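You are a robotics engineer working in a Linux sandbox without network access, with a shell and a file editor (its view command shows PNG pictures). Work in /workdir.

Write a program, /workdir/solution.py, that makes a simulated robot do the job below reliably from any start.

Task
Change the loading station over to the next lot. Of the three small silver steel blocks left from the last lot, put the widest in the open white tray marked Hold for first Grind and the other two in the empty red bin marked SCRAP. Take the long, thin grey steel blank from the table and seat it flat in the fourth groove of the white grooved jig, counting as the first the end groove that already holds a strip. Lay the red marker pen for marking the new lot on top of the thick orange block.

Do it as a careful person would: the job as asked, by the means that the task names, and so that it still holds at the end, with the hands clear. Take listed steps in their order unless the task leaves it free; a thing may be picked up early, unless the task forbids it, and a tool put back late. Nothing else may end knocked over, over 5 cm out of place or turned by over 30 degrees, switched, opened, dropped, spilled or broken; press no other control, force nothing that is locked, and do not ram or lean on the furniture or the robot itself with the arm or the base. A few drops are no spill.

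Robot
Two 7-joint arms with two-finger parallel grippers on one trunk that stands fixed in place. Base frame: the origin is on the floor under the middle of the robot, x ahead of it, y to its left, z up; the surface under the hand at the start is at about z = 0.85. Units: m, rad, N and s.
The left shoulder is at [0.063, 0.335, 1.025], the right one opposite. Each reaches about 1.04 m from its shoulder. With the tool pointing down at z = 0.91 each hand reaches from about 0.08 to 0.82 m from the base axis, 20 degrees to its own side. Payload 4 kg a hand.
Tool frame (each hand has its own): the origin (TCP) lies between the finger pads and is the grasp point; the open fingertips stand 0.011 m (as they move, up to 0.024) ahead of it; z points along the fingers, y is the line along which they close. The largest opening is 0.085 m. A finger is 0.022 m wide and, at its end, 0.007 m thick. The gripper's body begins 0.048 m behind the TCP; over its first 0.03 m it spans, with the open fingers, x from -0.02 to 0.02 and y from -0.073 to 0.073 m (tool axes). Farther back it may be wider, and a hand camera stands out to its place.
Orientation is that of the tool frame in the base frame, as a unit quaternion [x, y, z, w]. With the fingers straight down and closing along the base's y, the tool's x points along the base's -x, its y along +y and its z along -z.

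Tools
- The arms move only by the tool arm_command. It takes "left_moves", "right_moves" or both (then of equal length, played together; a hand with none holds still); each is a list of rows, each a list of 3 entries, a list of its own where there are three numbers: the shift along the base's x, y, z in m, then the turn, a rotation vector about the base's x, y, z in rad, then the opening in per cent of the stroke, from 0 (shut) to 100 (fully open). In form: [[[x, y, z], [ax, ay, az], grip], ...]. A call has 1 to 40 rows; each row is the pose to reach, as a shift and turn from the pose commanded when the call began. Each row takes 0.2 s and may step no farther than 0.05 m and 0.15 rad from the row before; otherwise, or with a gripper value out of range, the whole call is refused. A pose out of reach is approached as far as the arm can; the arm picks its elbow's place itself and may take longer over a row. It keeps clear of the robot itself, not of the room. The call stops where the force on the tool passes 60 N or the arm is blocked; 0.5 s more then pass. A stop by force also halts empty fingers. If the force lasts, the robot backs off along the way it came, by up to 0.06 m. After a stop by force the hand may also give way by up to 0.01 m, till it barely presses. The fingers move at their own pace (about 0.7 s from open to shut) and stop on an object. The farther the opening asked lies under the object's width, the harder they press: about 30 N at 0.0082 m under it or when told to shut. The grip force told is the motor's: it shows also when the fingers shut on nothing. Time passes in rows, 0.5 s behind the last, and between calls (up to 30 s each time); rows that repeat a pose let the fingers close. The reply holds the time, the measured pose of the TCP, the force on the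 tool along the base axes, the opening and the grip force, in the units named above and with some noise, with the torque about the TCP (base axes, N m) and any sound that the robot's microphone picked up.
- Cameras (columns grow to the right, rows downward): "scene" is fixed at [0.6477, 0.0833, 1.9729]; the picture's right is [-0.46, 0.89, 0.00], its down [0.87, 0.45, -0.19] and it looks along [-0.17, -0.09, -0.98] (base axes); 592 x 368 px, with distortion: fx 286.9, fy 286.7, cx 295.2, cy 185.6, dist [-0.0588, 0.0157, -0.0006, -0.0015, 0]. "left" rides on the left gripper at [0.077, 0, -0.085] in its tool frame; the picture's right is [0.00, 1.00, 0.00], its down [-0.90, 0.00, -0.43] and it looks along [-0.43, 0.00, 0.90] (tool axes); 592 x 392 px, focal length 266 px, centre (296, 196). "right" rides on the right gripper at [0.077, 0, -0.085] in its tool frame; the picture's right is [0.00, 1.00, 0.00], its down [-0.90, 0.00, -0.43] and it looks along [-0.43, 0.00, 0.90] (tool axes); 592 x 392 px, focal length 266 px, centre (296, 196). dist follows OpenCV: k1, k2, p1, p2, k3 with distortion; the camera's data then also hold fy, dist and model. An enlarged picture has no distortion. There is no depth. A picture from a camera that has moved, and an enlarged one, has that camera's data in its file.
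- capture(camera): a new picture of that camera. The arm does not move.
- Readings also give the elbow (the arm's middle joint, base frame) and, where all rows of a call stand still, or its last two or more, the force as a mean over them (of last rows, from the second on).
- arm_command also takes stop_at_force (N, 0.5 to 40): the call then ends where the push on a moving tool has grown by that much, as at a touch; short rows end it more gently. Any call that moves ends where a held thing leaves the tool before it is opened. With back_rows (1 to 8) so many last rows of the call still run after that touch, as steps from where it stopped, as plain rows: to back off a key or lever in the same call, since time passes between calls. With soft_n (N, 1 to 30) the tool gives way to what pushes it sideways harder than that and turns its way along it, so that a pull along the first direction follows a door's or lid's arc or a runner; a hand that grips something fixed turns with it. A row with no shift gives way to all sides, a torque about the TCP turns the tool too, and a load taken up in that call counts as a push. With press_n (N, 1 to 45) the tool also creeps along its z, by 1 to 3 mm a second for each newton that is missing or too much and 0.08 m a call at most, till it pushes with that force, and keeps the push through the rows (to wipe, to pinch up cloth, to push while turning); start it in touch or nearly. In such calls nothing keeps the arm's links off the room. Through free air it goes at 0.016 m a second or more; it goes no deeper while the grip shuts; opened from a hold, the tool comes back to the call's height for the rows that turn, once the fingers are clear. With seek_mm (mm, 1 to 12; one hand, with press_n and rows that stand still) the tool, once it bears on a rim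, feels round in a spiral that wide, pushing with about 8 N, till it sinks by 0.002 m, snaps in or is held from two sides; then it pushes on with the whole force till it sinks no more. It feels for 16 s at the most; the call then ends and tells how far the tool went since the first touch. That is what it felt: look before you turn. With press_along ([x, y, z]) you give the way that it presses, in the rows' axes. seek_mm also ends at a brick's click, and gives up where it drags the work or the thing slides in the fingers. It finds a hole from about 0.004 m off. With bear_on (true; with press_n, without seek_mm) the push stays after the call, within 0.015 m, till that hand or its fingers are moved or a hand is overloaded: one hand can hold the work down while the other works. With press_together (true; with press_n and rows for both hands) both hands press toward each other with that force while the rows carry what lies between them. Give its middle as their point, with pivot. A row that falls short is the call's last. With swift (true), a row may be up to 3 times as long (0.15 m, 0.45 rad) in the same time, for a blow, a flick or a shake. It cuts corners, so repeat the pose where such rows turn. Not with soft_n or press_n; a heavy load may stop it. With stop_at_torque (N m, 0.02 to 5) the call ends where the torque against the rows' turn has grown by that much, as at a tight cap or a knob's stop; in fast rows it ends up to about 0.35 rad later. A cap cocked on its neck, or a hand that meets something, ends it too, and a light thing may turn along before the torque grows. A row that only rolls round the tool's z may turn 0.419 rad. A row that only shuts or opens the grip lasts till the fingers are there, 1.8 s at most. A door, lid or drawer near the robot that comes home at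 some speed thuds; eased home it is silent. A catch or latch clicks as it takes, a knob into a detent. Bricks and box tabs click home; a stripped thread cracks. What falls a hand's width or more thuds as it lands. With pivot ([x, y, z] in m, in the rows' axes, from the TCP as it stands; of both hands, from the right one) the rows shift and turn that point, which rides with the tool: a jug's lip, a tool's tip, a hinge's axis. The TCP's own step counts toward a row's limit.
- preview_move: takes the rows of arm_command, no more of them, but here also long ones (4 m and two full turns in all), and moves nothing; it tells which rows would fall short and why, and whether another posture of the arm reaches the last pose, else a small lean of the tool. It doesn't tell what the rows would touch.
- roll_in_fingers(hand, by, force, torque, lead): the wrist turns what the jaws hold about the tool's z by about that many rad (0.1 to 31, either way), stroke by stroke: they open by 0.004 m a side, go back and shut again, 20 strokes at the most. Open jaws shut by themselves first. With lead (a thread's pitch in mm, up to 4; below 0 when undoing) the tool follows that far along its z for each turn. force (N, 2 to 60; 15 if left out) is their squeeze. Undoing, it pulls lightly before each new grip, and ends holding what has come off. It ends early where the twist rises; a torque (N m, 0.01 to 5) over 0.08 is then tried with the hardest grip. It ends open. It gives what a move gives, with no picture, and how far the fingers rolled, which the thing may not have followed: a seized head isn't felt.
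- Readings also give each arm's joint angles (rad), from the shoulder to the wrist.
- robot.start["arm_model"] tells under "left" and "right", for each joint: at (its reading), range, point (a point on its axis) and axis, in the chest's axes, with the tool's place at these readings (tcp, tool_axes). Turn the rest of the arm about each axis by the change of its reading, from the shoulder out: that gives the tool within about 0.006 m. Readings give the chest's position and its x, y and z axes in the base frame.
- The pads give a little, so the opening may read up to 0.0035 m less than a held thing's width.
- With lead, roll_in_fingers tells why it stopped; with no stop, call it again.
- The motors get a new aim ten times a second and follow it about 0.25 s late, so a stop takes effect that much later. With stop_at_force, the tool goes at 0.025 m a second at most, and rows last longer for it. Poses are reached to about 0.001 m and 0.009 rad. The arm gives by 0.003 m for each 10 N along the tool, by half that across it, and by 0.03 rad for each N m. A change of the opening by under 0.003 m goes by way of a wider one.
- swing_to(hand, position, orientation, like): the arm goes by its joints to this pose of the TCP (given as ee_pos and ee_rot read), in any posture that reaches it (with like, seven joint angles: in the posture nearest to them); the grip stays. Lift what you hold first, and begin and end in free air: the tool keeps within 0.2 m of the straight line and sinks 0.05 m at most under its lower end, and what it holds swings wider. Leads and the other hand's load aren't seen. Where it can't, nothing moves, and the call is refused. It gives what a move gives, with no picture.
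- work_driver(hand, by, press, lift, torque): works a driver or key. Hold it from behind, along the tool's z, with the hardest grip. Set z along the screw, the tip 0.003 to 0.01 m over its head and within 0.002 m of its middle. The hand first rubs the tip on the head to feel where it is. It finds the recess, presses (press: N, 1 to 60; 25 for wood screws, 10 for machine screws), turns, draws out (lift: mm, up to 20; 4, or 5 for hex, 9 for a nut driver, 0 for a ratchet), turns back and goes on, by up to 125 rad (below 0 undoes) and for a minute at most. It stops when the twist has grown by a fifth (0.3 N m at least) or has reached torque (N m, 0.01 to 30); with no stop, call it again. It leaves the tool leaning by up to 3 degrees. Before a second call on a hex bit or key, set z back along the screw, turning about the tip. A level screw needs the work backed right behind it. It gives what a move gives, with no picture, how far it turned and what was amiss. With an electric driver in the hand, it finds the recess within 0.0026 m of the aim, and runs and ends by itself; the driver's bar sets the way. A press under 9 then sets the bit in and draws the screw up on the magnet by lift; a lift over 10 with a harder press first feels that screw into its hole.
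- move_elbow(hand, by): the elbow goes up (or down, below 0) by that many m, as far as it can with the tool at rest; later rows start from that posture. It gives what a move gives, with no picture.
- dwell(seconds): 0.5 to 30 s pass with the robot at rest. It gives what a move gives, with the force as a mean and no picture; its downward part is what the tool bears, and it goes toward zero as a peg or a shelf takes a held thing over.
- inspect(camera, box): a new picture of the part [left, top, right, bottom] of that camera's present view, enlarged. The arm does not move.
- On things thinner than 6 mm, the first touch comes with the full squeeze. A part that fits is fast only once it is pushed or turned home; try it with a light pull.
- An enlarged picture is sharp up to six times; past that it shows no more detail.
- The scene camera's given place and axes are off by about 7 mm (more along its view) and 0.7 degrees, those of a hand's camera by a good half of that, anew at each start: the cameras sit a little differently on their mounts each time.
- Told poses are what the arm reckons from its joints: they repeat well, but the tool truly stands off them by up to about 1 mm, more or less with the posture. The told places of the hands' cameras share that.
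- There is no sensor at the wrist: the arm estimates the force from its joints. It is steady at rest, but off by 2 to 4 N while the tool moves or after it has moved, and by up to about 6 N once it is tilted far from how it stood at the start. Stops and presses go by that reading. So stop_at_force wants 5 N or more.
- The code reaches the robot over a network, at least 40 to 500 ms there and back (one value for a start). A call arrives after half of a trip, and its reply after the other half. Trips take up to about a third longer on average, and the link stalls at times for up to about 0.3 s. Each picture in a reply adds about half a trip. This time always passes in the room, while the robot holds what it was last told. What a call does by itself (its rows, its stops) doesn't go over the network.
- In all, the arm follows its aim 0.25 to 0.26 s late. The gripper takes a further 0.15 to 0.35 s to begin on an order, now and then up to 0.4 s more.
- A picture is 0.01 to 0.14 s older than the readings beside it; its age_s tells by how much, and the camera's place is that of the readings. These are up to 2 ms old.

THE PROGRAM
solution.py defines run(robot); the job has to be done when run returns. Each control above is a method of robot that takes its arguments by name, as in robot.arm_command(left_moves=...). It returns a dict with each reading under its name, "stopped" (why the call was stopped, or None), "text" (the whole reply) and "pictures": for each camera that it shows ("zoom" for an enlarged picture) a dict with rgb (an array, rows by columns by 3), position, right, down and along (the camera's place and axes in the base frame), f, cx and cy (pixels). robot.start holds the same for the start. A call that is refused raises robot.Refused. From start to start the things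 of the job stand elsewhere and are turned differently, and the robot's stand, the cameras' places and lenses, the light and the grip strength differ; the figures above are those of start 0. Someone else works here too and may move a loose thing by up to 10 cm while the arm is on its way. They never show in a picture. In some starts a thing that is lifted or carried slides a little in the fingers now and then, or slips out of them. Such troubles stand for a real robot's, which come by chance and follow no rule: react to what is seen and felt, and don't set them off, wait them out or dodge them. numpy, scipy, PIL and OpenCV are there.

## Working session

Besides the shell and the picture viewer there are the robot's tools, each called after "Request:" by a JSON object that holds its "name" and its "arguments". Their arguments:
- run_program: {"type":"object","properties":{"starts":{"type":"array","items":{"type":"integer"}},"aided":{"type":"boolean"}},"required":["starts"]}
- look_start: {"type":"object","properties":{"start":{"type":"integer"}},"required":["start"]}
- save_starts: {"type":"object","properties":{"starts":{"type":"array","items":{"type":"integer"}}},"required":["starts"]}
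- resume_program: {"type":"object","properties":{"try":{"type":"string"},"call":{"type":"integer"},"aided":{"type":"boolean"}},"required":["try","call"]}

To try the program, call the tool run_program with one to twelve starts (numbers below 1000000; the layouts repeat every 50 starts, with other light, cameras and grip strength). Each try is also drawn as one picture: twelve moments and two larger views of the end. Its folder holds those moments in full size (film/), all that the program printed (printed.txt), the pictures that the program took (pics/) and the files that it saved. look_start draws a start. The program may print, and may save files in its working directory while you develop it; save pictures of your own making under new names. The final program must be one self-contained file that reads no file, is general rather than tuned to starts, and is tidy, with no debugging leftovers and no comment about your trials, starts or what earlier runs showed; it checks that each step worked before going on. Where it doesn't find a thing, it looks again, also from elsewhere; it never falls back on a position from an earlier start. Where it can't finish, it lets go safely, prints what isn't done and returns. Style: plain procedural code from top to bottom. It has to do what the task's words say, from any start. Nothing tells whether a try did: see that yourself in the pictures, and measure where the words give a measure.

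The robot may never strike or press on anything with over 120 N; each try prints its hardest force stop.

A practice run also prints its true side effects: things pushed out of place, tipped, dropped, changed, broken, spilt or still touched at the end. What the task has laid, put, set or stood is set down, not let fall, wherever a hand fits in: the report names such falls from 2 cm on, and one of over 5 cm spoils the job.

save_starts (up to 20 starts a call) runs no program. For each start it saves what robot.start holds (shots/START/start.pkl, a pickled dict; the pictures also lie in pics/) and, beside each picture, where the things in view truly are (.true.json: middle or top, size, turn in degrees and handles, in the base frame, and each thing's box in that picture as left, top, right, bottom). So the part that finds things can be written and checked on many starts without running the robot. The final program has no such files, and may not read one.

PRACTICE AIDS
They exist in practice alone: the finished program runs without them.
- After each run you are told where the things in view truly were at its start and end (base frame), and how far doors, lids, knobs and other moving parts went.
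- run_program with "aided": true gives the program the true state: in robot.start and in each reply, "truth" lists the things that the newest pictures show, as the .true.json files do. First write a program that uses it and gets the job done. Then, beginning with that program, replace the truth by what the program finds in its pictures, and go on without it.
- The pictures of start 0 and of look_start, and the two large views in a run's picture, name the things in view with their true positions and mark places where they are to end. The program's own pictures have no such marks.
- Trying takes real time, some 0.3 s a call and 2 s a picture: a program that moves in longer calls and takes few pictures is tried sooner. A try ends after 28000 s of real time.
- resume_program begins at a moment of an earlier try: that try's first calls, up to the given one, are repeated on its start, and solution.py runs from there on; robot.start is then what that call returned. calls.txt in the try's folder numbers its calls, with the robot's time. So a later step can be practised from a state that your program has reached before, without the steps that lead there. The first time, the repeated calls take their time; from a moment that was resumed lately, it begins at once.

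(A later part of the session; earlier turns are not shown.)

```bash
cd /workdir && ls && cat build.sh && wc -l p_*.py d_*.py && cat p_shapes.py p_vision.py
```

```text
__pycache__
build.sh
cal.py
d_shim.py
d_spy.py
ev.py
ex.py
g2.py
g3.py
grid.py
lib0.py
mont.py
p_arm.py
p_find.py
p_fit.py
p_job.py
p_shapes.py
p_vision.py
pics
runs
say.txt
shots
show.py
solution.py
start0
t1.py
t_b.py
t_mech.py
tab.py
util.py
vis0.py
cat p_shapes.py p_vision.py p_fit.py p_arm.py p_find.py p_job.py > solution.py
case "$1" in dev) cat d_spy.py >> solution.py;; shim) cat d_spy.py d_shim.py >> solution.py;; esac
python -m py_compile solution.py
  190 p_arm.py
  105 p_find.py
   82 p_fit.py
  220 p_job.py
   89 p_shapes.py
  139 p_vision.py
   26 d_shim.py
   44 d_spy.py
  895 total
"""Changes the loading station over to the next lot. Units: m, rad, N."""
import cv2
import numpy as np
from scipy.ndimage import gaussian_filter1d
from scipy.optimize import least_squares
from scipy.spatial.transform import Rotation

TABLE = 0.85
PITCH = 0.0355          # from groove to groove


# ---------------------------------------------------------------- what the things look like
# Each thing has its own frame: x along it, z up from what it stands on. The jig's frame lies in
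# the middle of the fourth groove from the closed end of the cross channel, with y toward that end.

def mirrored(layer, x, y, length, breadth):
    """A part of a shape together with its mirror images."""
    return [(layer, a, b, length, breadth) for a in {x, -x} for b in {y, -y}]


def loop(length, width, z, corner=0.001):
    """The four edges of a level rectangle, anticlockwise, without its corners."""
    x, y = length / 2, width / 2
    return [((-x + corner, -y, z), (x - corner, -y, z)), ((x, -y + corner, z), (x, y - corner, z)),
            ((x - corner, y, z), (-x + corner, y, z)), ((-x, y - corner, z), (-x, -y + corner, z))]


def steel_bar(length, width, height, step):
    return {"size": (length, width, height), "cell": 0.001, "step": step, "period": 180, "apart": 0.012,
            "parts": mirrored("side", length / 4, width / 2, length / 2 - 0.004, 0)
            + mirrored("end", length / 2, 0, 0, width - 0.003)
            + mirrored("calm", 0, width / 2 + 0.009, length, 0.004)
            + [("plain", 0, 0, length, width + 0.012)],
            "edges": loop(length, width, height), "reach": (0.002, 0.001, 0.0007)}


def groove_edges():
    """The upper edges of the jig's grooves and cross channel, with the brighter top on their left."""
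    edges = []
    for y in PITCH * np.arange(-4, 4):
        for near, far in ((0.016, 0.085), (-0.085, -0.016)):
            edges += [((far, y - 0.0075), (near, y - 0.0075)), ((near, y + 0.0075), (far, y + 0.0075))]
        edges += [((0.0888, y + 0.005), (0.0888, y - 0.005)), ((-0.0888, y - 0.005), (-0.0888, y + 0.005))]
        if -4.5 * PITCH < y - PITCH < 0.5 * PITCH:
            edges += [((0.0115, y - 0.011), (0.0115, y - 0.025)), ((-0.0115, y - 0.025), (-0.0115, y - 0.011))]
    return [((*a, 0.056), (*b, 0.056)) for a, b in edges]


SHAPES = {
    "block 20": steel_bar(0.035, 0.020, 0.009, 6),
    "block 10": steel_bar(0.035, 0.010, 0.009, 6),
    "block 5": steel_bar(0.035, 0.005, 0.009, 6),
    "blank": steel_bar(0.172, 0.012, 0.002, 1.5),
    "marker": {
        "size": (0.135, 0.018, 0.018), "cell": 0.002, "step": 3, "period": 360, "apart": 0.03,
        "parts": [("red", 0.034, 0, 0.016, 0.008), ("red", 0.055, 0, 0.016, 0.008),
                  ("warm", -0.064, 0, 0.004, 0.008), ("plain", -0.048, 0, 0.02, 0.008),
                  ("plain", 0.004, 0, 0.02, 0.008), ("end", 0.0675, 0, 0, 0.008),
                  ("side", 0.045, 0.009, 0.036, 0), ("side", 0.045, -0.009, 0.036, 0)],
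        "edges": loop(0.135, 0.018, 0.009, 0.004), "reach": (0.005, 0.003, 0.002)},
    "orange block": {
        "size": (0.198, 0.079, 0.05), "cell": 0.003, "step": 3, "period": 180, "apart": 0.05,
        "parts": mirrored("orange", 0.05, 0.02, 0.09, 0.034)
        + mirrored("side", 0.05, 0.0395, 0.09, 0) + mirrored("end", 0.099, 0, 0, 0.07),
        "corners": [(x, y, z) for x in (-0.099, 0.099) for y in (-0.0395, 0.0395) for z in (0, 0.05)],
        "layer": "warm", "sign": 1, "reach": (0.02, 0.008, 0.003)},
    "bin": {
        "size": (0.302, 0.102, 0.115), "cell": 0.004, "step": 4, "period": 360, "apart": 0.05,
        "parts": [("red", x, y, 0.075, 0.04) for x in (-0.06, 0.02, 0.105) for y in (-0.025, 0.025)]
        + [("side", x, y, 0.11, 0) for x in (-0.035, 0.085) for y in (-0.05, 0.05)],
        "corners": [(x, y, z) for y in (-0.051, 0.051)
                    for x, z in ((0.151, 0), (0.151, 0.115), (-0.098, 0.115), (-0.151, 0.062), (-0.13, 0))],
        "layer": "red", "sign": 1, "reach": (0.04, 0.025, 0.01, 0.004)},
    "tray": {
        "size": (0.26, 0.174, 0.052), "cell": 0.0025, "step": 2, "period": 180, "apart": 0.05,
        "parts": mirrored("side rim", 0.06, 0.0848, 0.11, 0) + mirrored("end rim", 0.1275, 0.04, 0, 0.07)
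        + mirrored("plain", 0.06, 0, 0.11, 0.15) + [("calm", 0, 0, 0.16, 0.08)],
        "edges": loop(0.26, 0.174, 0.052, 0.012) + [(b, a) for a, b in loop(0.251, 0.165, 0.052, 0.008)],
        "sign": 1, "reach": (0.006, 0.003, 0.002)},
    "jig": {
        "size": (0.198, 0.345, 0.056), "cell": 0.0025, "step": 2, "period": 360, "apart": 0.02,
        "parts": [("warm", 0, y, 0.016, 0.03) for y in (-0.145, -0.1, -0.03, 0.04)]
        + [("plain", 0, y, 0.016, 0.015) for y in (0.075, 0.09)] + mirrored("plain", 0.05, 0, 0.06, 0.24)
        + [("side", x, k * PITCH + y, 0.06, 0) for x in (-0.05, 0.05) for k, y in ((-3, -0.0075), (2, 0.0075))],
        "edges": groove_edges(), "sign": 1, "reach": (0.006, 0.003, 0.0015, 0.001)},
}
BLOCKS = ("block 20", "block 10", "block 5")


# ---------------------------------------------------------------- pictures

def unit(vectors):
    return vectors / np.linalg.norm(vectors, axis=-1, keepdims=True)


def place(pose, points):
    """Points of a thing's own frame in the base frame; pose is (x, y, yaw)."""
    c, s = np.cos(pose[2]), np.sin(pose[2])
    return np.asarray(points, float) @ [[c, s, 0], [-s, c, 0], [0, 0, 1]] + [pose[0], pose[1], 0]


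def local(pose, points):
    """Where points of the base frame lie in a thing's own frame (x and y)."""
    c, s = np.cos(pose[2]), np.sin(pose[2])
    return (np.asarray(points, float)[..., :2] - pose[:2]) @ [[c, -s], [s, c]]


def mounted(view, mount):
    """The view with its told place corrected by a shift and a turn in the camera's axes."""
    position, axes = view["told"]
    return {**view, "position": position + axes @ mount[:3],
            "axes": axes @ Rotation.from_rotvec(mount[3:]).as_matrix()}


def make_view(picture, mount):
    axes = np.column_stack([picture["right"], picture["down"], picture["along"]])
    rgb = picture["rgb"].astype(np.float32)
    return mounted({"rgb": rgb, "grey": np.log(rgb @ np.float32([0.2, 0.5, 0.3]) + 20),
                    "told": (np.array(picture["position"]), Rotation.from_matrix(axes).as_matrix()),
                    "f": picture["f"], "centre": np.array([picture["cx"], picture["cy"]])}, mount)


def project(view, points):
    rays = (np.asarray(points, float) - view["position"]) @ view["axes"]
    return view["centre"] + view["f"] * rays[..., :2] / np.maximum(rays[..., 2:], 1e-3)


def in_view(view, pixels, border=0):
    height, width = view["grey"].shape
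    return (pixels > border).all(-1) & (pixels < [width - border, height - border]).all(-1)


def sample(image, pixels):
    flat = (pixels - 0.5).astype(np.float32).reshape(len(pixels), -1, 2)
    values = cv2.remap(image, flat, None, cv2.INTER_LINEAR, borderMode=cv2.BORDER_REPLICATE)
    return values.reshape(pixels.shape[:-1] + image.shape[2:])


def ramp(values, low, high):
    return np.clip((values - low) / (high - low), 0, 1)


def colours(rgb):
    """How well each pixel fits the colours that the things are told apart by."""
    r, g, b = np.moveaxis(cv2.GaussianBlur(rgb, (0, 0), 0.8), -1, 0)
    top = np.maximum(np.maximum(r, g), b) + 5
    saturation = 1 - (np.minimum(np.minimum(r, g), b) + 5) / top
    redness, yellowness = (r - g) / top, (g - b) / top
    return {"plain": ramp(saturation, 0.36, 0.24) * ramp(top, 45, 80),
            "warm": ramp(redness, 0.2, 0.35),
            "red": ramp(redness, 0.35, 0.5) * ramp(yellowness, 0.085, 0.045),
            "orange": ramp(redness, 0.3, 0.45) * ramp(yellowness, 0.03, 0.07) * ramp(top, 110, 150)}


def search(view, shapes, centre, half, z, hidden, yaws):
    """Matches shapes of one kind to the picture, seen from above at height z.

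    A shape's parts are rectangles, each of which should show an edge or a colour.
    Gives the best separate matches round the centre as (score, name, pose)."""
    kind = SHAPES[shapes[0]]
    cell, margin = kind["cell"], max(kind["size"]) / 2 + 0.02
    corner = np.asarray(centre[:2]) - half - margin
    xs, ys = (corner[i] + np.arange(0, 2 * (half[i] + margin), cell / 2) for i in (0, 1))
    pixels = project(view, np.stack(np.broadcast_arrays(xs[None], ys[:, None], z), -1))
    free = np.ones(view["grey"].shape, np.uint8)
    for corners in hidden:
        cv2.fillConvexPoly(free, cv2.convexHull(np.int32(project(view, corners).clip(-2e4, 2e4))), 0)
    seen = in_view(view, pixels, 1) & (sample(free, pixels) > 0)
    if seen.sum() * cell ** 2 / 4 < kind["size"][0] * kind["size"][1] / 2:
        return []
    left, top, width, height = cv2.boundingRect(seen.astype(np.uint8))
    crop = np.s_[top:top + height // 2 * 2, left:left + width // 2 * 2]
    corner = np.array([xs[left], ys[top]]) + cell / 4
    size = np.array([width // 2, height // 2])
    rgb, grey, seen = (cv2.resize(image, size, interpolation=cv2.INTER_AREA) for image in (
        sample(view["rgb"], pixels[crop]), sample(view["grey"], pixels[crop]), np.float32(seen[crop])))
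    sharp = cv2.GaussianBlur(grey, (0, 0), 0.6) - cv2.GaussianBlur(grey, (0, 0), 2.5)
    slope = np.hypot(*np.gradient(sharp))
    noise = 0.004 + 0.8 * np.quantile(slope[seen > 0.9], 0.35)
    maps = {**colours(rgb), "calm": 1 / (1 + (cv2.blur(slope, (3, 3)) / (2.5 * noise)) ** 2)}
    needed = {part[0] for name in shapes for part in SHAPES[name]["parts"]}
    maps = {name: maps[name] * seen for name in needed & set(maps)}

    found = []
    for yaw in np.radians(np.arange(0, kind["period"], kind["step"])) if yaws is None else yaws:
        turn = np.array([[np.cos(yaw), -np.sin(yaw)], [np.sin(yaw), np.cos(yaw)]])
        extent = np.int32(abs(turn.T) @ size)
        warp = np.c_[turn, size / 2 - turn @ extent / 2]
        turned = {name: cv2.warpAffine(image, warp, extent, flags=cv2.INTER_LINEAR | cv2.WARP_INVERSE_MAP)
                  for name, image in {**maps, "sharp": sharp, "seen": seen}.items()}
        for name, dx, dy, run, across in (("side", 0, 1, (9, 1), (3, 1)), ("end", 1, 0, (1, 5), (1, 3))):
            if name in needed:
                edge = cv2.blur(cv2.Sobel(turned["sharp"], -1, dx, dy, ksize=1, scale=0.5), run) ** 2
                askew = cv2.blur(cv2.Sobel(turned["sharp"], -1, dy, dx, ksize=1, scale=0.5) ** 2, run)
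                edge /= cv2.dilate(edge, np.ones(across), iterations=3) + askew + (2 * noise) ** 2
                turned[name] = cv2.dilate(edge, np.ones(across)) * (turned["seen"] > 0.9)
            if name + " rim" in needed:
                ridge = -cv2.blur(cv2.Sobel(turned["sharp"], -1, 2 * dx, 2 * dy, ksize=1), run)
                ridge = cv2.dilate(np.maximum(ridge, 0), np.ones(across)) * (turned["seen"] > 0.9)
                turned[name + " rim"] = ridge / (ridge + 2 * noise)
        pad = int(margin / cell) + 2
        logs = {}
        for name in shapes:
            total = np.zeros(extent[::-1], np.float32)
            for layer, u, v, length, breadth in SHAPES[name]["parts"]:
                window = (int(length / cell / 2) * 2 + 1, int(breadth / cell / 2) * 2 + 1)
                if (layer, window) not in logs:
                    mean = np.pad(cv2.blur(turned[layer], window), pad)
                    logs[layer, window] = np.log(np.maximum(mean, 0) + 0.03)
                column, row = pad + round(u / cell), pad + round(v / cell)
                total += logs[layer, window][row:row + extent[1], column:column + extent[0]]
            total /= len(SHAPES[name]["parts"])
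            rows, columns = np.nonzero((total == cv2.dilate(total, np.ones((9, 9)))) & (total > np.log(0.3)))
            for row, column in zip(rows, columns):
                at = corner + cell * (warp @ [column, row, 1])
                if (abs(at - centre[:2]) <= half).all():
                    found.append((float(np.exp(total[row, column])), name, np.r_[at, yaw]))
    return best_apart(found, kind["apart"])


def best_apart(matches, apart):
    kept = []
    for match in sorted(matches, key=lambda match: -match[0]):
        if all(np.linalg.norm(match[2][:2] - other[2][:2]) > apart for other in kept):
            kept.append(match)
        if len(kept) == 25:
            break
    return kept
```

```bash
cd /workdir && cat p_fit.py p_arm.py
```

```text
def outline(view, name, pose, base):
    """Points on a thing's edges in its own frame, each with a second point just ahead of it."""
    shape = SHAPES[name]
    if "corners" in shape:
        corners = np.array(shape["corners"])
        pixels = project(view, place(pose, corners) + [0, 0, base])
        hull = corners[cv2.convexHull(np.float32(pixels), clockwise=True, returnPoints=False)[:, 0]]
        edges = zip(hull, np.roll(hull, -1, axis=0))
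    else:
        edges = np.array(shape["edges"])
    points, ahead = [], []
    for start, end in edges:
        length = np.linalg.norm(end - start)
        count = int(np.clip(length / 0.004, 4, 30))
        points.append(start + (end - start) * (np.arange(count)[:, None] + 0.5) / count + [0, 0, base])
        ahead.append(points[-1] + (end - start) * 0.001 / length)
    return np.vstack(points), np.vstack(ahead)


def trace(view, name, pose, base, reach):
    """Looks for the thing's edges within reach of where the pose puts them."""
    shape = SHAPES[name]
    image = colours(view["rgb"])[shape["layer"]] if "layer" in shape else view["grey"]
    points, ahead = outline(view, name, pose, base)
    pixels = project(view, place(pose, points))
    along = unit(project(view, place(pose, ahead)) - pixels)
    normal = along[:, ::-1] * [1, -1]
    scale = view["f"] / np.maximum((place(pose, points) - view["position"]) @ view["axes"][:, 2], 0.05)
    span = max(reach * np.median(scale), 1.5)
    offsets = np.arange(-np.ceil(span) - 3, np.ceil(span) + 3.1, 0.25)
    profiles = sample(image, pixels[:, None, None] + normal[:, None, None] * offsets[:, None, None]
                      + along[:, None, None] * np.arange(-3, 4)[:, None]).mean(2)
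    slopes = 4 * gaussian_filter1d(profiles, 3, axis=1, order=1)
    slopes = slopes * shape["sign"] if "sign" in shape else abs(slopes)
    peaks = (slopes >= np.roll(slopes, 1, 1)) & (slopes > np.roll(slopes, -1, 1)) & (abs(offsets) <= span)
    best = (slopes * peaks * np.exp(-(offsets / span) ** 2)).argmax(1).clip(1, len(offsets) - 2)
    rows = np.arange(len(best))
    before, peak, after = (slopes[rows, best + k] for k in (-1, 0, 1))
    offset = offsets[best] + 0.125 * (before - after) / np.minimum(before - 2 * peak + after, -1e-9)
    shown = in_view(view, pixels, 4)
    strong = peak > (0.05 if "layer" in shape else 0.012)
    found = shown & peaks[rows, best] & strong
    return {"points": points[found], "pixels": (pixels + normal * offset[:, None])[found],
            "normal": normal[found], "scale": scale[found], "shown": shown.sum(), "count": len(shown)}


def misfit(view, pose, edges):
    """How far each traced edge point lies from the model's edge."""
    shift = project(view, place(pose, edges["points"])) - edges["pixels"]
    return (shift * edges["normal"]).sum(1) / edges["scale"]


def fit(view, name, pose, base=TABLE):
    """Moves the pose till the model's edges lie on the picture's. Also gives the share that does."""
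    for reach in SHAPES[name]["reach"]:
        edges, start = trace(view, name, pose, base, reach), pose
        if len(edges["points"]) < 8:
            return pose, 0.0
        pose = least_squares(lambda p: np.r_[misfit(view, p, edges), (p - start) * [0.05, 0.05, 0.002]] / reach,
                             start, loss="cauchy", f_scale=0.3, x_scale=[0.001, 0.001, 0.01], max_nfev=20).x
    close = abs(misfit(view, pose, edges)) < np.maximum(reach / 2, 0.6 / edges["scale"])
    return pose, close.sum() / max(edges["shown"], 0.8 * edges["count"])


def detect(view, names, centre, half, base=TABLE, hidden=(), yaws=None, tries=5):
    """The best matches for things of one kind near the centre, as (score, name, pose)."""
    shape = SHAPES[names[0]]
    height = shape["edges"][0][0][2] if "edges" in shape else shape["size"][2]
    matches = []
    for score, name, pose in search(view, names, centre, np.array(half), base + height, hidden, yaws)[:tries]:
        for flip in (0, np.pi) if name == "bin" else (0,):
            fitted, share = fit(view, name, pose + [0, 0, flip], base)
            matches.append((share if "corners" in shape else np.sqrt(share * score), name, fitted))
    return best_apart(matches, shape["apart"])


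def calibrate(views, jig, jig_known):
    """The true place of a hand's camera on its mount, and the jig's pose, from pictures of the jig."""
    mount, poses = np.zeros(6), [fit(view, "jig", start)[0] for view, start in zip(views, jig)]
    return mount, poses


# ---------------------------------------------------------------- the arms
# A stance is (x, y, z, yaw, lean) of the point between the fingertips. At yaw 0 the fingers close
# along y and the camera is on the robot's side; a lean points the fingers away from the camera.

SIDE = {"right": -1, "left": 1}
TIP = 0.024             # from the TCP to the ends of the fingers
STROKE = 0.085


def tool_turn(stance):
    return Rotation.from_euler("ZY", [stance[3], np.pi - stance[4]])


def wrapped(angle, near, period=2 * np.pi):
    return near + (angle - near + period / 2) % period - period / 2


def note_reply(cell, reply):
    """Keeps the latest readings, with each hand's stance and the gap between its fingers."""
    cell["reply"] = reply
    for hand in SIDE:
        axes = Rotation.from_quat(reply[hand + "_ee_rot"]).as_matrix()
        yaw = wrapped(np.arctan2(-axes[0, 1], axes[1, 1]), cell[hand]["stance"][3])
        lean = np.arcsin(axes[:2, 2] @ [np.cos(yaw), np.sin(yaw)])
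        cell[hand]["stance"] = np.r_[reply[hand + "_ee_pos"] + TIP * axes[:, 2], yaw, lean]
        cell[hand]["gap"] = reply[hand + "_finger_gap"]


def play(cell, hand, stances, **options):
    """One call of the arm, with a row for each stance."""
    start = cell["reply"][hand + "_ee_pos"]
    back = Rotation.from_quat(cell["reply"][hand + "_ee_rot"]).inv()
    grip = float(np.clip(100 * cell[hand]["opening"] / STROKE, 0, 100))
    rows = [[(stance[:3] - tool_turn(stance).apply([0, 0, TIP]) - start).tolist(),
             (tool_turn(stance) * back).as_rotvec().tolist(), grip] for stance in stances]
    reply = cell["robot"].arm_command(**{hand + "_moves": rows}, **options)
    cell[hand]["stance"][3] = (cell[hand]["stance"][3] + stances[-1][3]) / 2
    note_reply(cell, reply)
    return reply["stopped"]


def between(start, end, step):
    """Evenly spaced stances from just after the start to the end."""
    change = end - start
    count = int(max(np.linalg.norm(change[:3]) / step, abs(change[3:]).sum() / 0.13)) + 1
    return [start + change * (k + 1) / count for k in range(count)]


def move(cell, hand, *stances, step=0.04):
    """Moves through free air in straight lines, and checks that the hand arrives with its load."""
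    corners = [cell[hand]["stance"]] + [np.array(stance, float) for stance in stances]
    path = [stance for start, end in zip(corners, corners[1:]) for stance in between(start, end, step)]
    for first in range(0, len(path), 40):
        stopped = play(cell, hand, path[first:first + 40])
        check_hold(cell, hand)
        miss = abs(cell[hand]["stance"] - path[:first + 40][-1])
        if stopped or miss[:3].max() > 0.006 or miss[3:].max() > 0.05:
            raise RuntimeError(f"the {hand} hand did not get through ({stopped or 'out of reach'})")


def at_height(stance, z):
    return np.r_[stance[:2], z, stance[3:]]


def lower(cell, hand, stance, step=0.003):
    """Feels its way down to the stance. Tells whether it touched something on the way."""
    path = between(cell[hand]["stance"], stance, step)
    for first in range(0, len(path), 40):
        stopped = play(cell, hand, path[first:first + 40], stop_at_force=6)
        check_hold(cell, hand)
        if stopped:
            return True
    return False


def set_fingers(cell, hand, opening):
    cell[hand]["opening"] = opening
    grip = float(np.clip(100 * opening / STROKE, 0, 100))
    note_reply(cell, cell["robot"].arm_command(**{hand + "_moves": [[[0, 0, 0], [0, 0, 0], grip]] * 2}))


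def check_hold(cell, hand):
    load = cell[hand]["load"]
    if load and cell[hand]["gap"] < load["least gap"]:
        cell[hand]["load"] = None
        cell["last seen"] = cell[hand]["stance"][:2]
        raise RuntimeError("it slipped out of the fingers")


# ---------------------------------------------------------------- room for the hands

# What is fixed round the jig, in its frame: x from and to, y from and to, height.
FURNITURE = [(0.16, 0.8, -0.33, -0.195, 0.19), (0.21, 0.8, 0.11, 0.285, 0.19), (0.21, 0.8, 0.59, 0.76, 0.19),
             (0.28, 0.8, -0.09, 0.0, 0.15), (0.08, 0.26, -0.9, -0.285, 0.09), (-0.15, 0.08, -0.7, -0.26, 0.012)]


def boxes(cell, leave_out=()):
    """All that stands on the table, as (pose, half length, half width, top)."""
    jig = cell["things"]["jig"]
    found = [(np.r_[place(jig, [(x0 + x1) / 2, (y0 + y1) / 2, 0])[:2], jig[2]], (x1 - x0) / 2, (y1 - y0) / 2,
              TABLE + height) for x0, x1, y0, y1, height in FURNITURE]
    for name, pose in cell["things"].items():
        length, width, height = SHAPES[name]["size"]
        parts = [(0, 0, length / 2, width / 2)]
        if name == "jig":
            parts = [(0, -0.0195, 0.099, 0.1525)]
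        elif name in ("bin", "tray"):
            parts = [(0, side * (width / 2 - 0.003), length / 2, 0.003) for side in (-1, 1)]
            parts += [(side * (length / 2 - 0.003), 0, 0.003, width / 2) for side in (-1, 1)]
        if name not in leave_out:
            found += [(np.r_[place(pose, [x, y, 0])[:2], pose[2]], dx, dy, TABLE + height)
                      for x, y, dx, dy in parts]
    return found


def hand_points(gap, load=None):
    """Points on the outside of a gripper and its load: x away from the camera, z up from the fingertips."""
    finger, knuckle = gap / 2 + 0.0075, 0.062 + 0.13 * gap
    slices = [(-0.011, 0.011, finger, 0), (-0.011, 0.011, finger, 0.034), (-0.02, 0.02, finger + 0.018, 0.044),
              (-0.02, 0.02, (finger + 0.018 + knuckle) / 2, 0.062), (-0.02, 0.02, knuckle, 0.085),
              (-0.095, -0.066, 0.016, 0.108), (-0.038, 0.038, 0.04, 0.125), (-0.07, 0.04, 0.046, 0.168)]
    points = []
    for x0, x1, y, z in slices:
        for along in np.linspace(0, 1, int(max(x1 - x0, 2 * y) / 0.008) + 2):
            points += [(x0 + along * (x1 - x0), side, z) for side in (-y, y)]
            points += [(end, y * (2 * along - 1), z) for end in (x0, x1)]
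    if load:
        along = np.linspace(-0.5, 0.5, 15) * load["extent"] + load["offset"]
        level = Rotation.from_euler("y", load["lean"])
        points += list(level.apply([(x, side * gap / 2, -load["hang"]) for x in along for side in (-1, 1)]))
    return np.array(points)


def clearance(stances, points, obstacles):
    """For each stance, the least distance from the gripper's points to the boxes."""
    stances = np.array(stances)
    turns = Rotation.from_euler("ZY", stances[:, 3:] * [1, -1]).as_matrix()
    points = points @ turns.transpose(0, 2, 1) + stances[:, None, :3]
    least = np.full(len(stances), 1.0)
    for pose, length, width, top in obstacles:
        outside = np.dstack([abs(local(pose, points)) - [length, width], points[..., 2] - top])
        distance = np.linalg.norm(np.maximum(outside, 0), axis=2) + np.minimum(outside.max(2), 0)
        least = np.minimum(least, distance.min(1))
    return least


def within_reach(hand, stance):
    """The stance with its yaw in the wrist's range, or None if the arm cannot take it and rise from it."""
    wrist = stance[:3] - tool_turn(stance).apply([0, 0, TIP + 0.31]) - [0.063, SIDE[hand] * 0.335, 1.025]
    raised = wrist + [0, 0, max(TABLE + 0.14 - stance[2], 0)]
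    middle = np.arctan2(wrist[1], wrist[0]) + SIDE[hand] * np.radians(177)
    yaw = wrapped(stance[3], middle)
    if np.linalg.norm(wrist) > 0.255 and np.linalg.norm(raised) < 0.725 and abs(yaw - middle) < np.radians(177):
        return np.r_[stance[:3], yaw, stance[4]]
    return None


def best_stance(cell, hand, options, points, least, leave_out=()):
    """Of (stance, cost) options, a cheap one in reach that leaves much room; None if none leaves the least."""
    options = [(within_reach(hand, np.array(stance)), cost) for stance, cost in options]
    options = [(stance, cost) for stance, cost in options if stance is not None]
    if not options:
        return None
    room = clearance([stance for stance, _ in options], points, boxes(cell, leave_out))
    costs = [cost + 0.0005 * abs(stance[3] - cell[hand]["stance"][3]) for stance, cost in options]
    return options[np.argmin(costs - np.minimum(room, 0.02) + (room < least))][0] if room.max() >= least else None


def travel(cell, hand, stance):
    """Goes up, across at the lowest height that clears everything, and down to the stance."""
    start, obstacles = cell[hand]["stance"], boxes(cell)
    points = hand_points(max(cell[hand]["gap"], cell[hand]["opening"]), cell[hand]["load"])
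    for z in np.arange(TABLE + 0.035, TABLE + 0.23, 0.015):
        leave, arrive = at_height(start, max(start[2], z)), at_height(stance, max(stance[2], z))
        if clearance([leave] + between(leave, arrive, 0.015), points, obstacles).min() > 0.022:
            break
    move(cell, hand, leave, arrive, stance)


def park(cell, hand):
    stance = np.array([0.27, SIDE[hand] * 0.45, 1.09, SIDE[hand] * 0.6, 0])
    if abs(cell[hand]["stance"] - stance).max() > 0.02:
        travel(cell, hand, stance)


def use(cell, hand):
    """Makes way for this hand."""
    park(cell, "left" if hand == "right" else "right")
```

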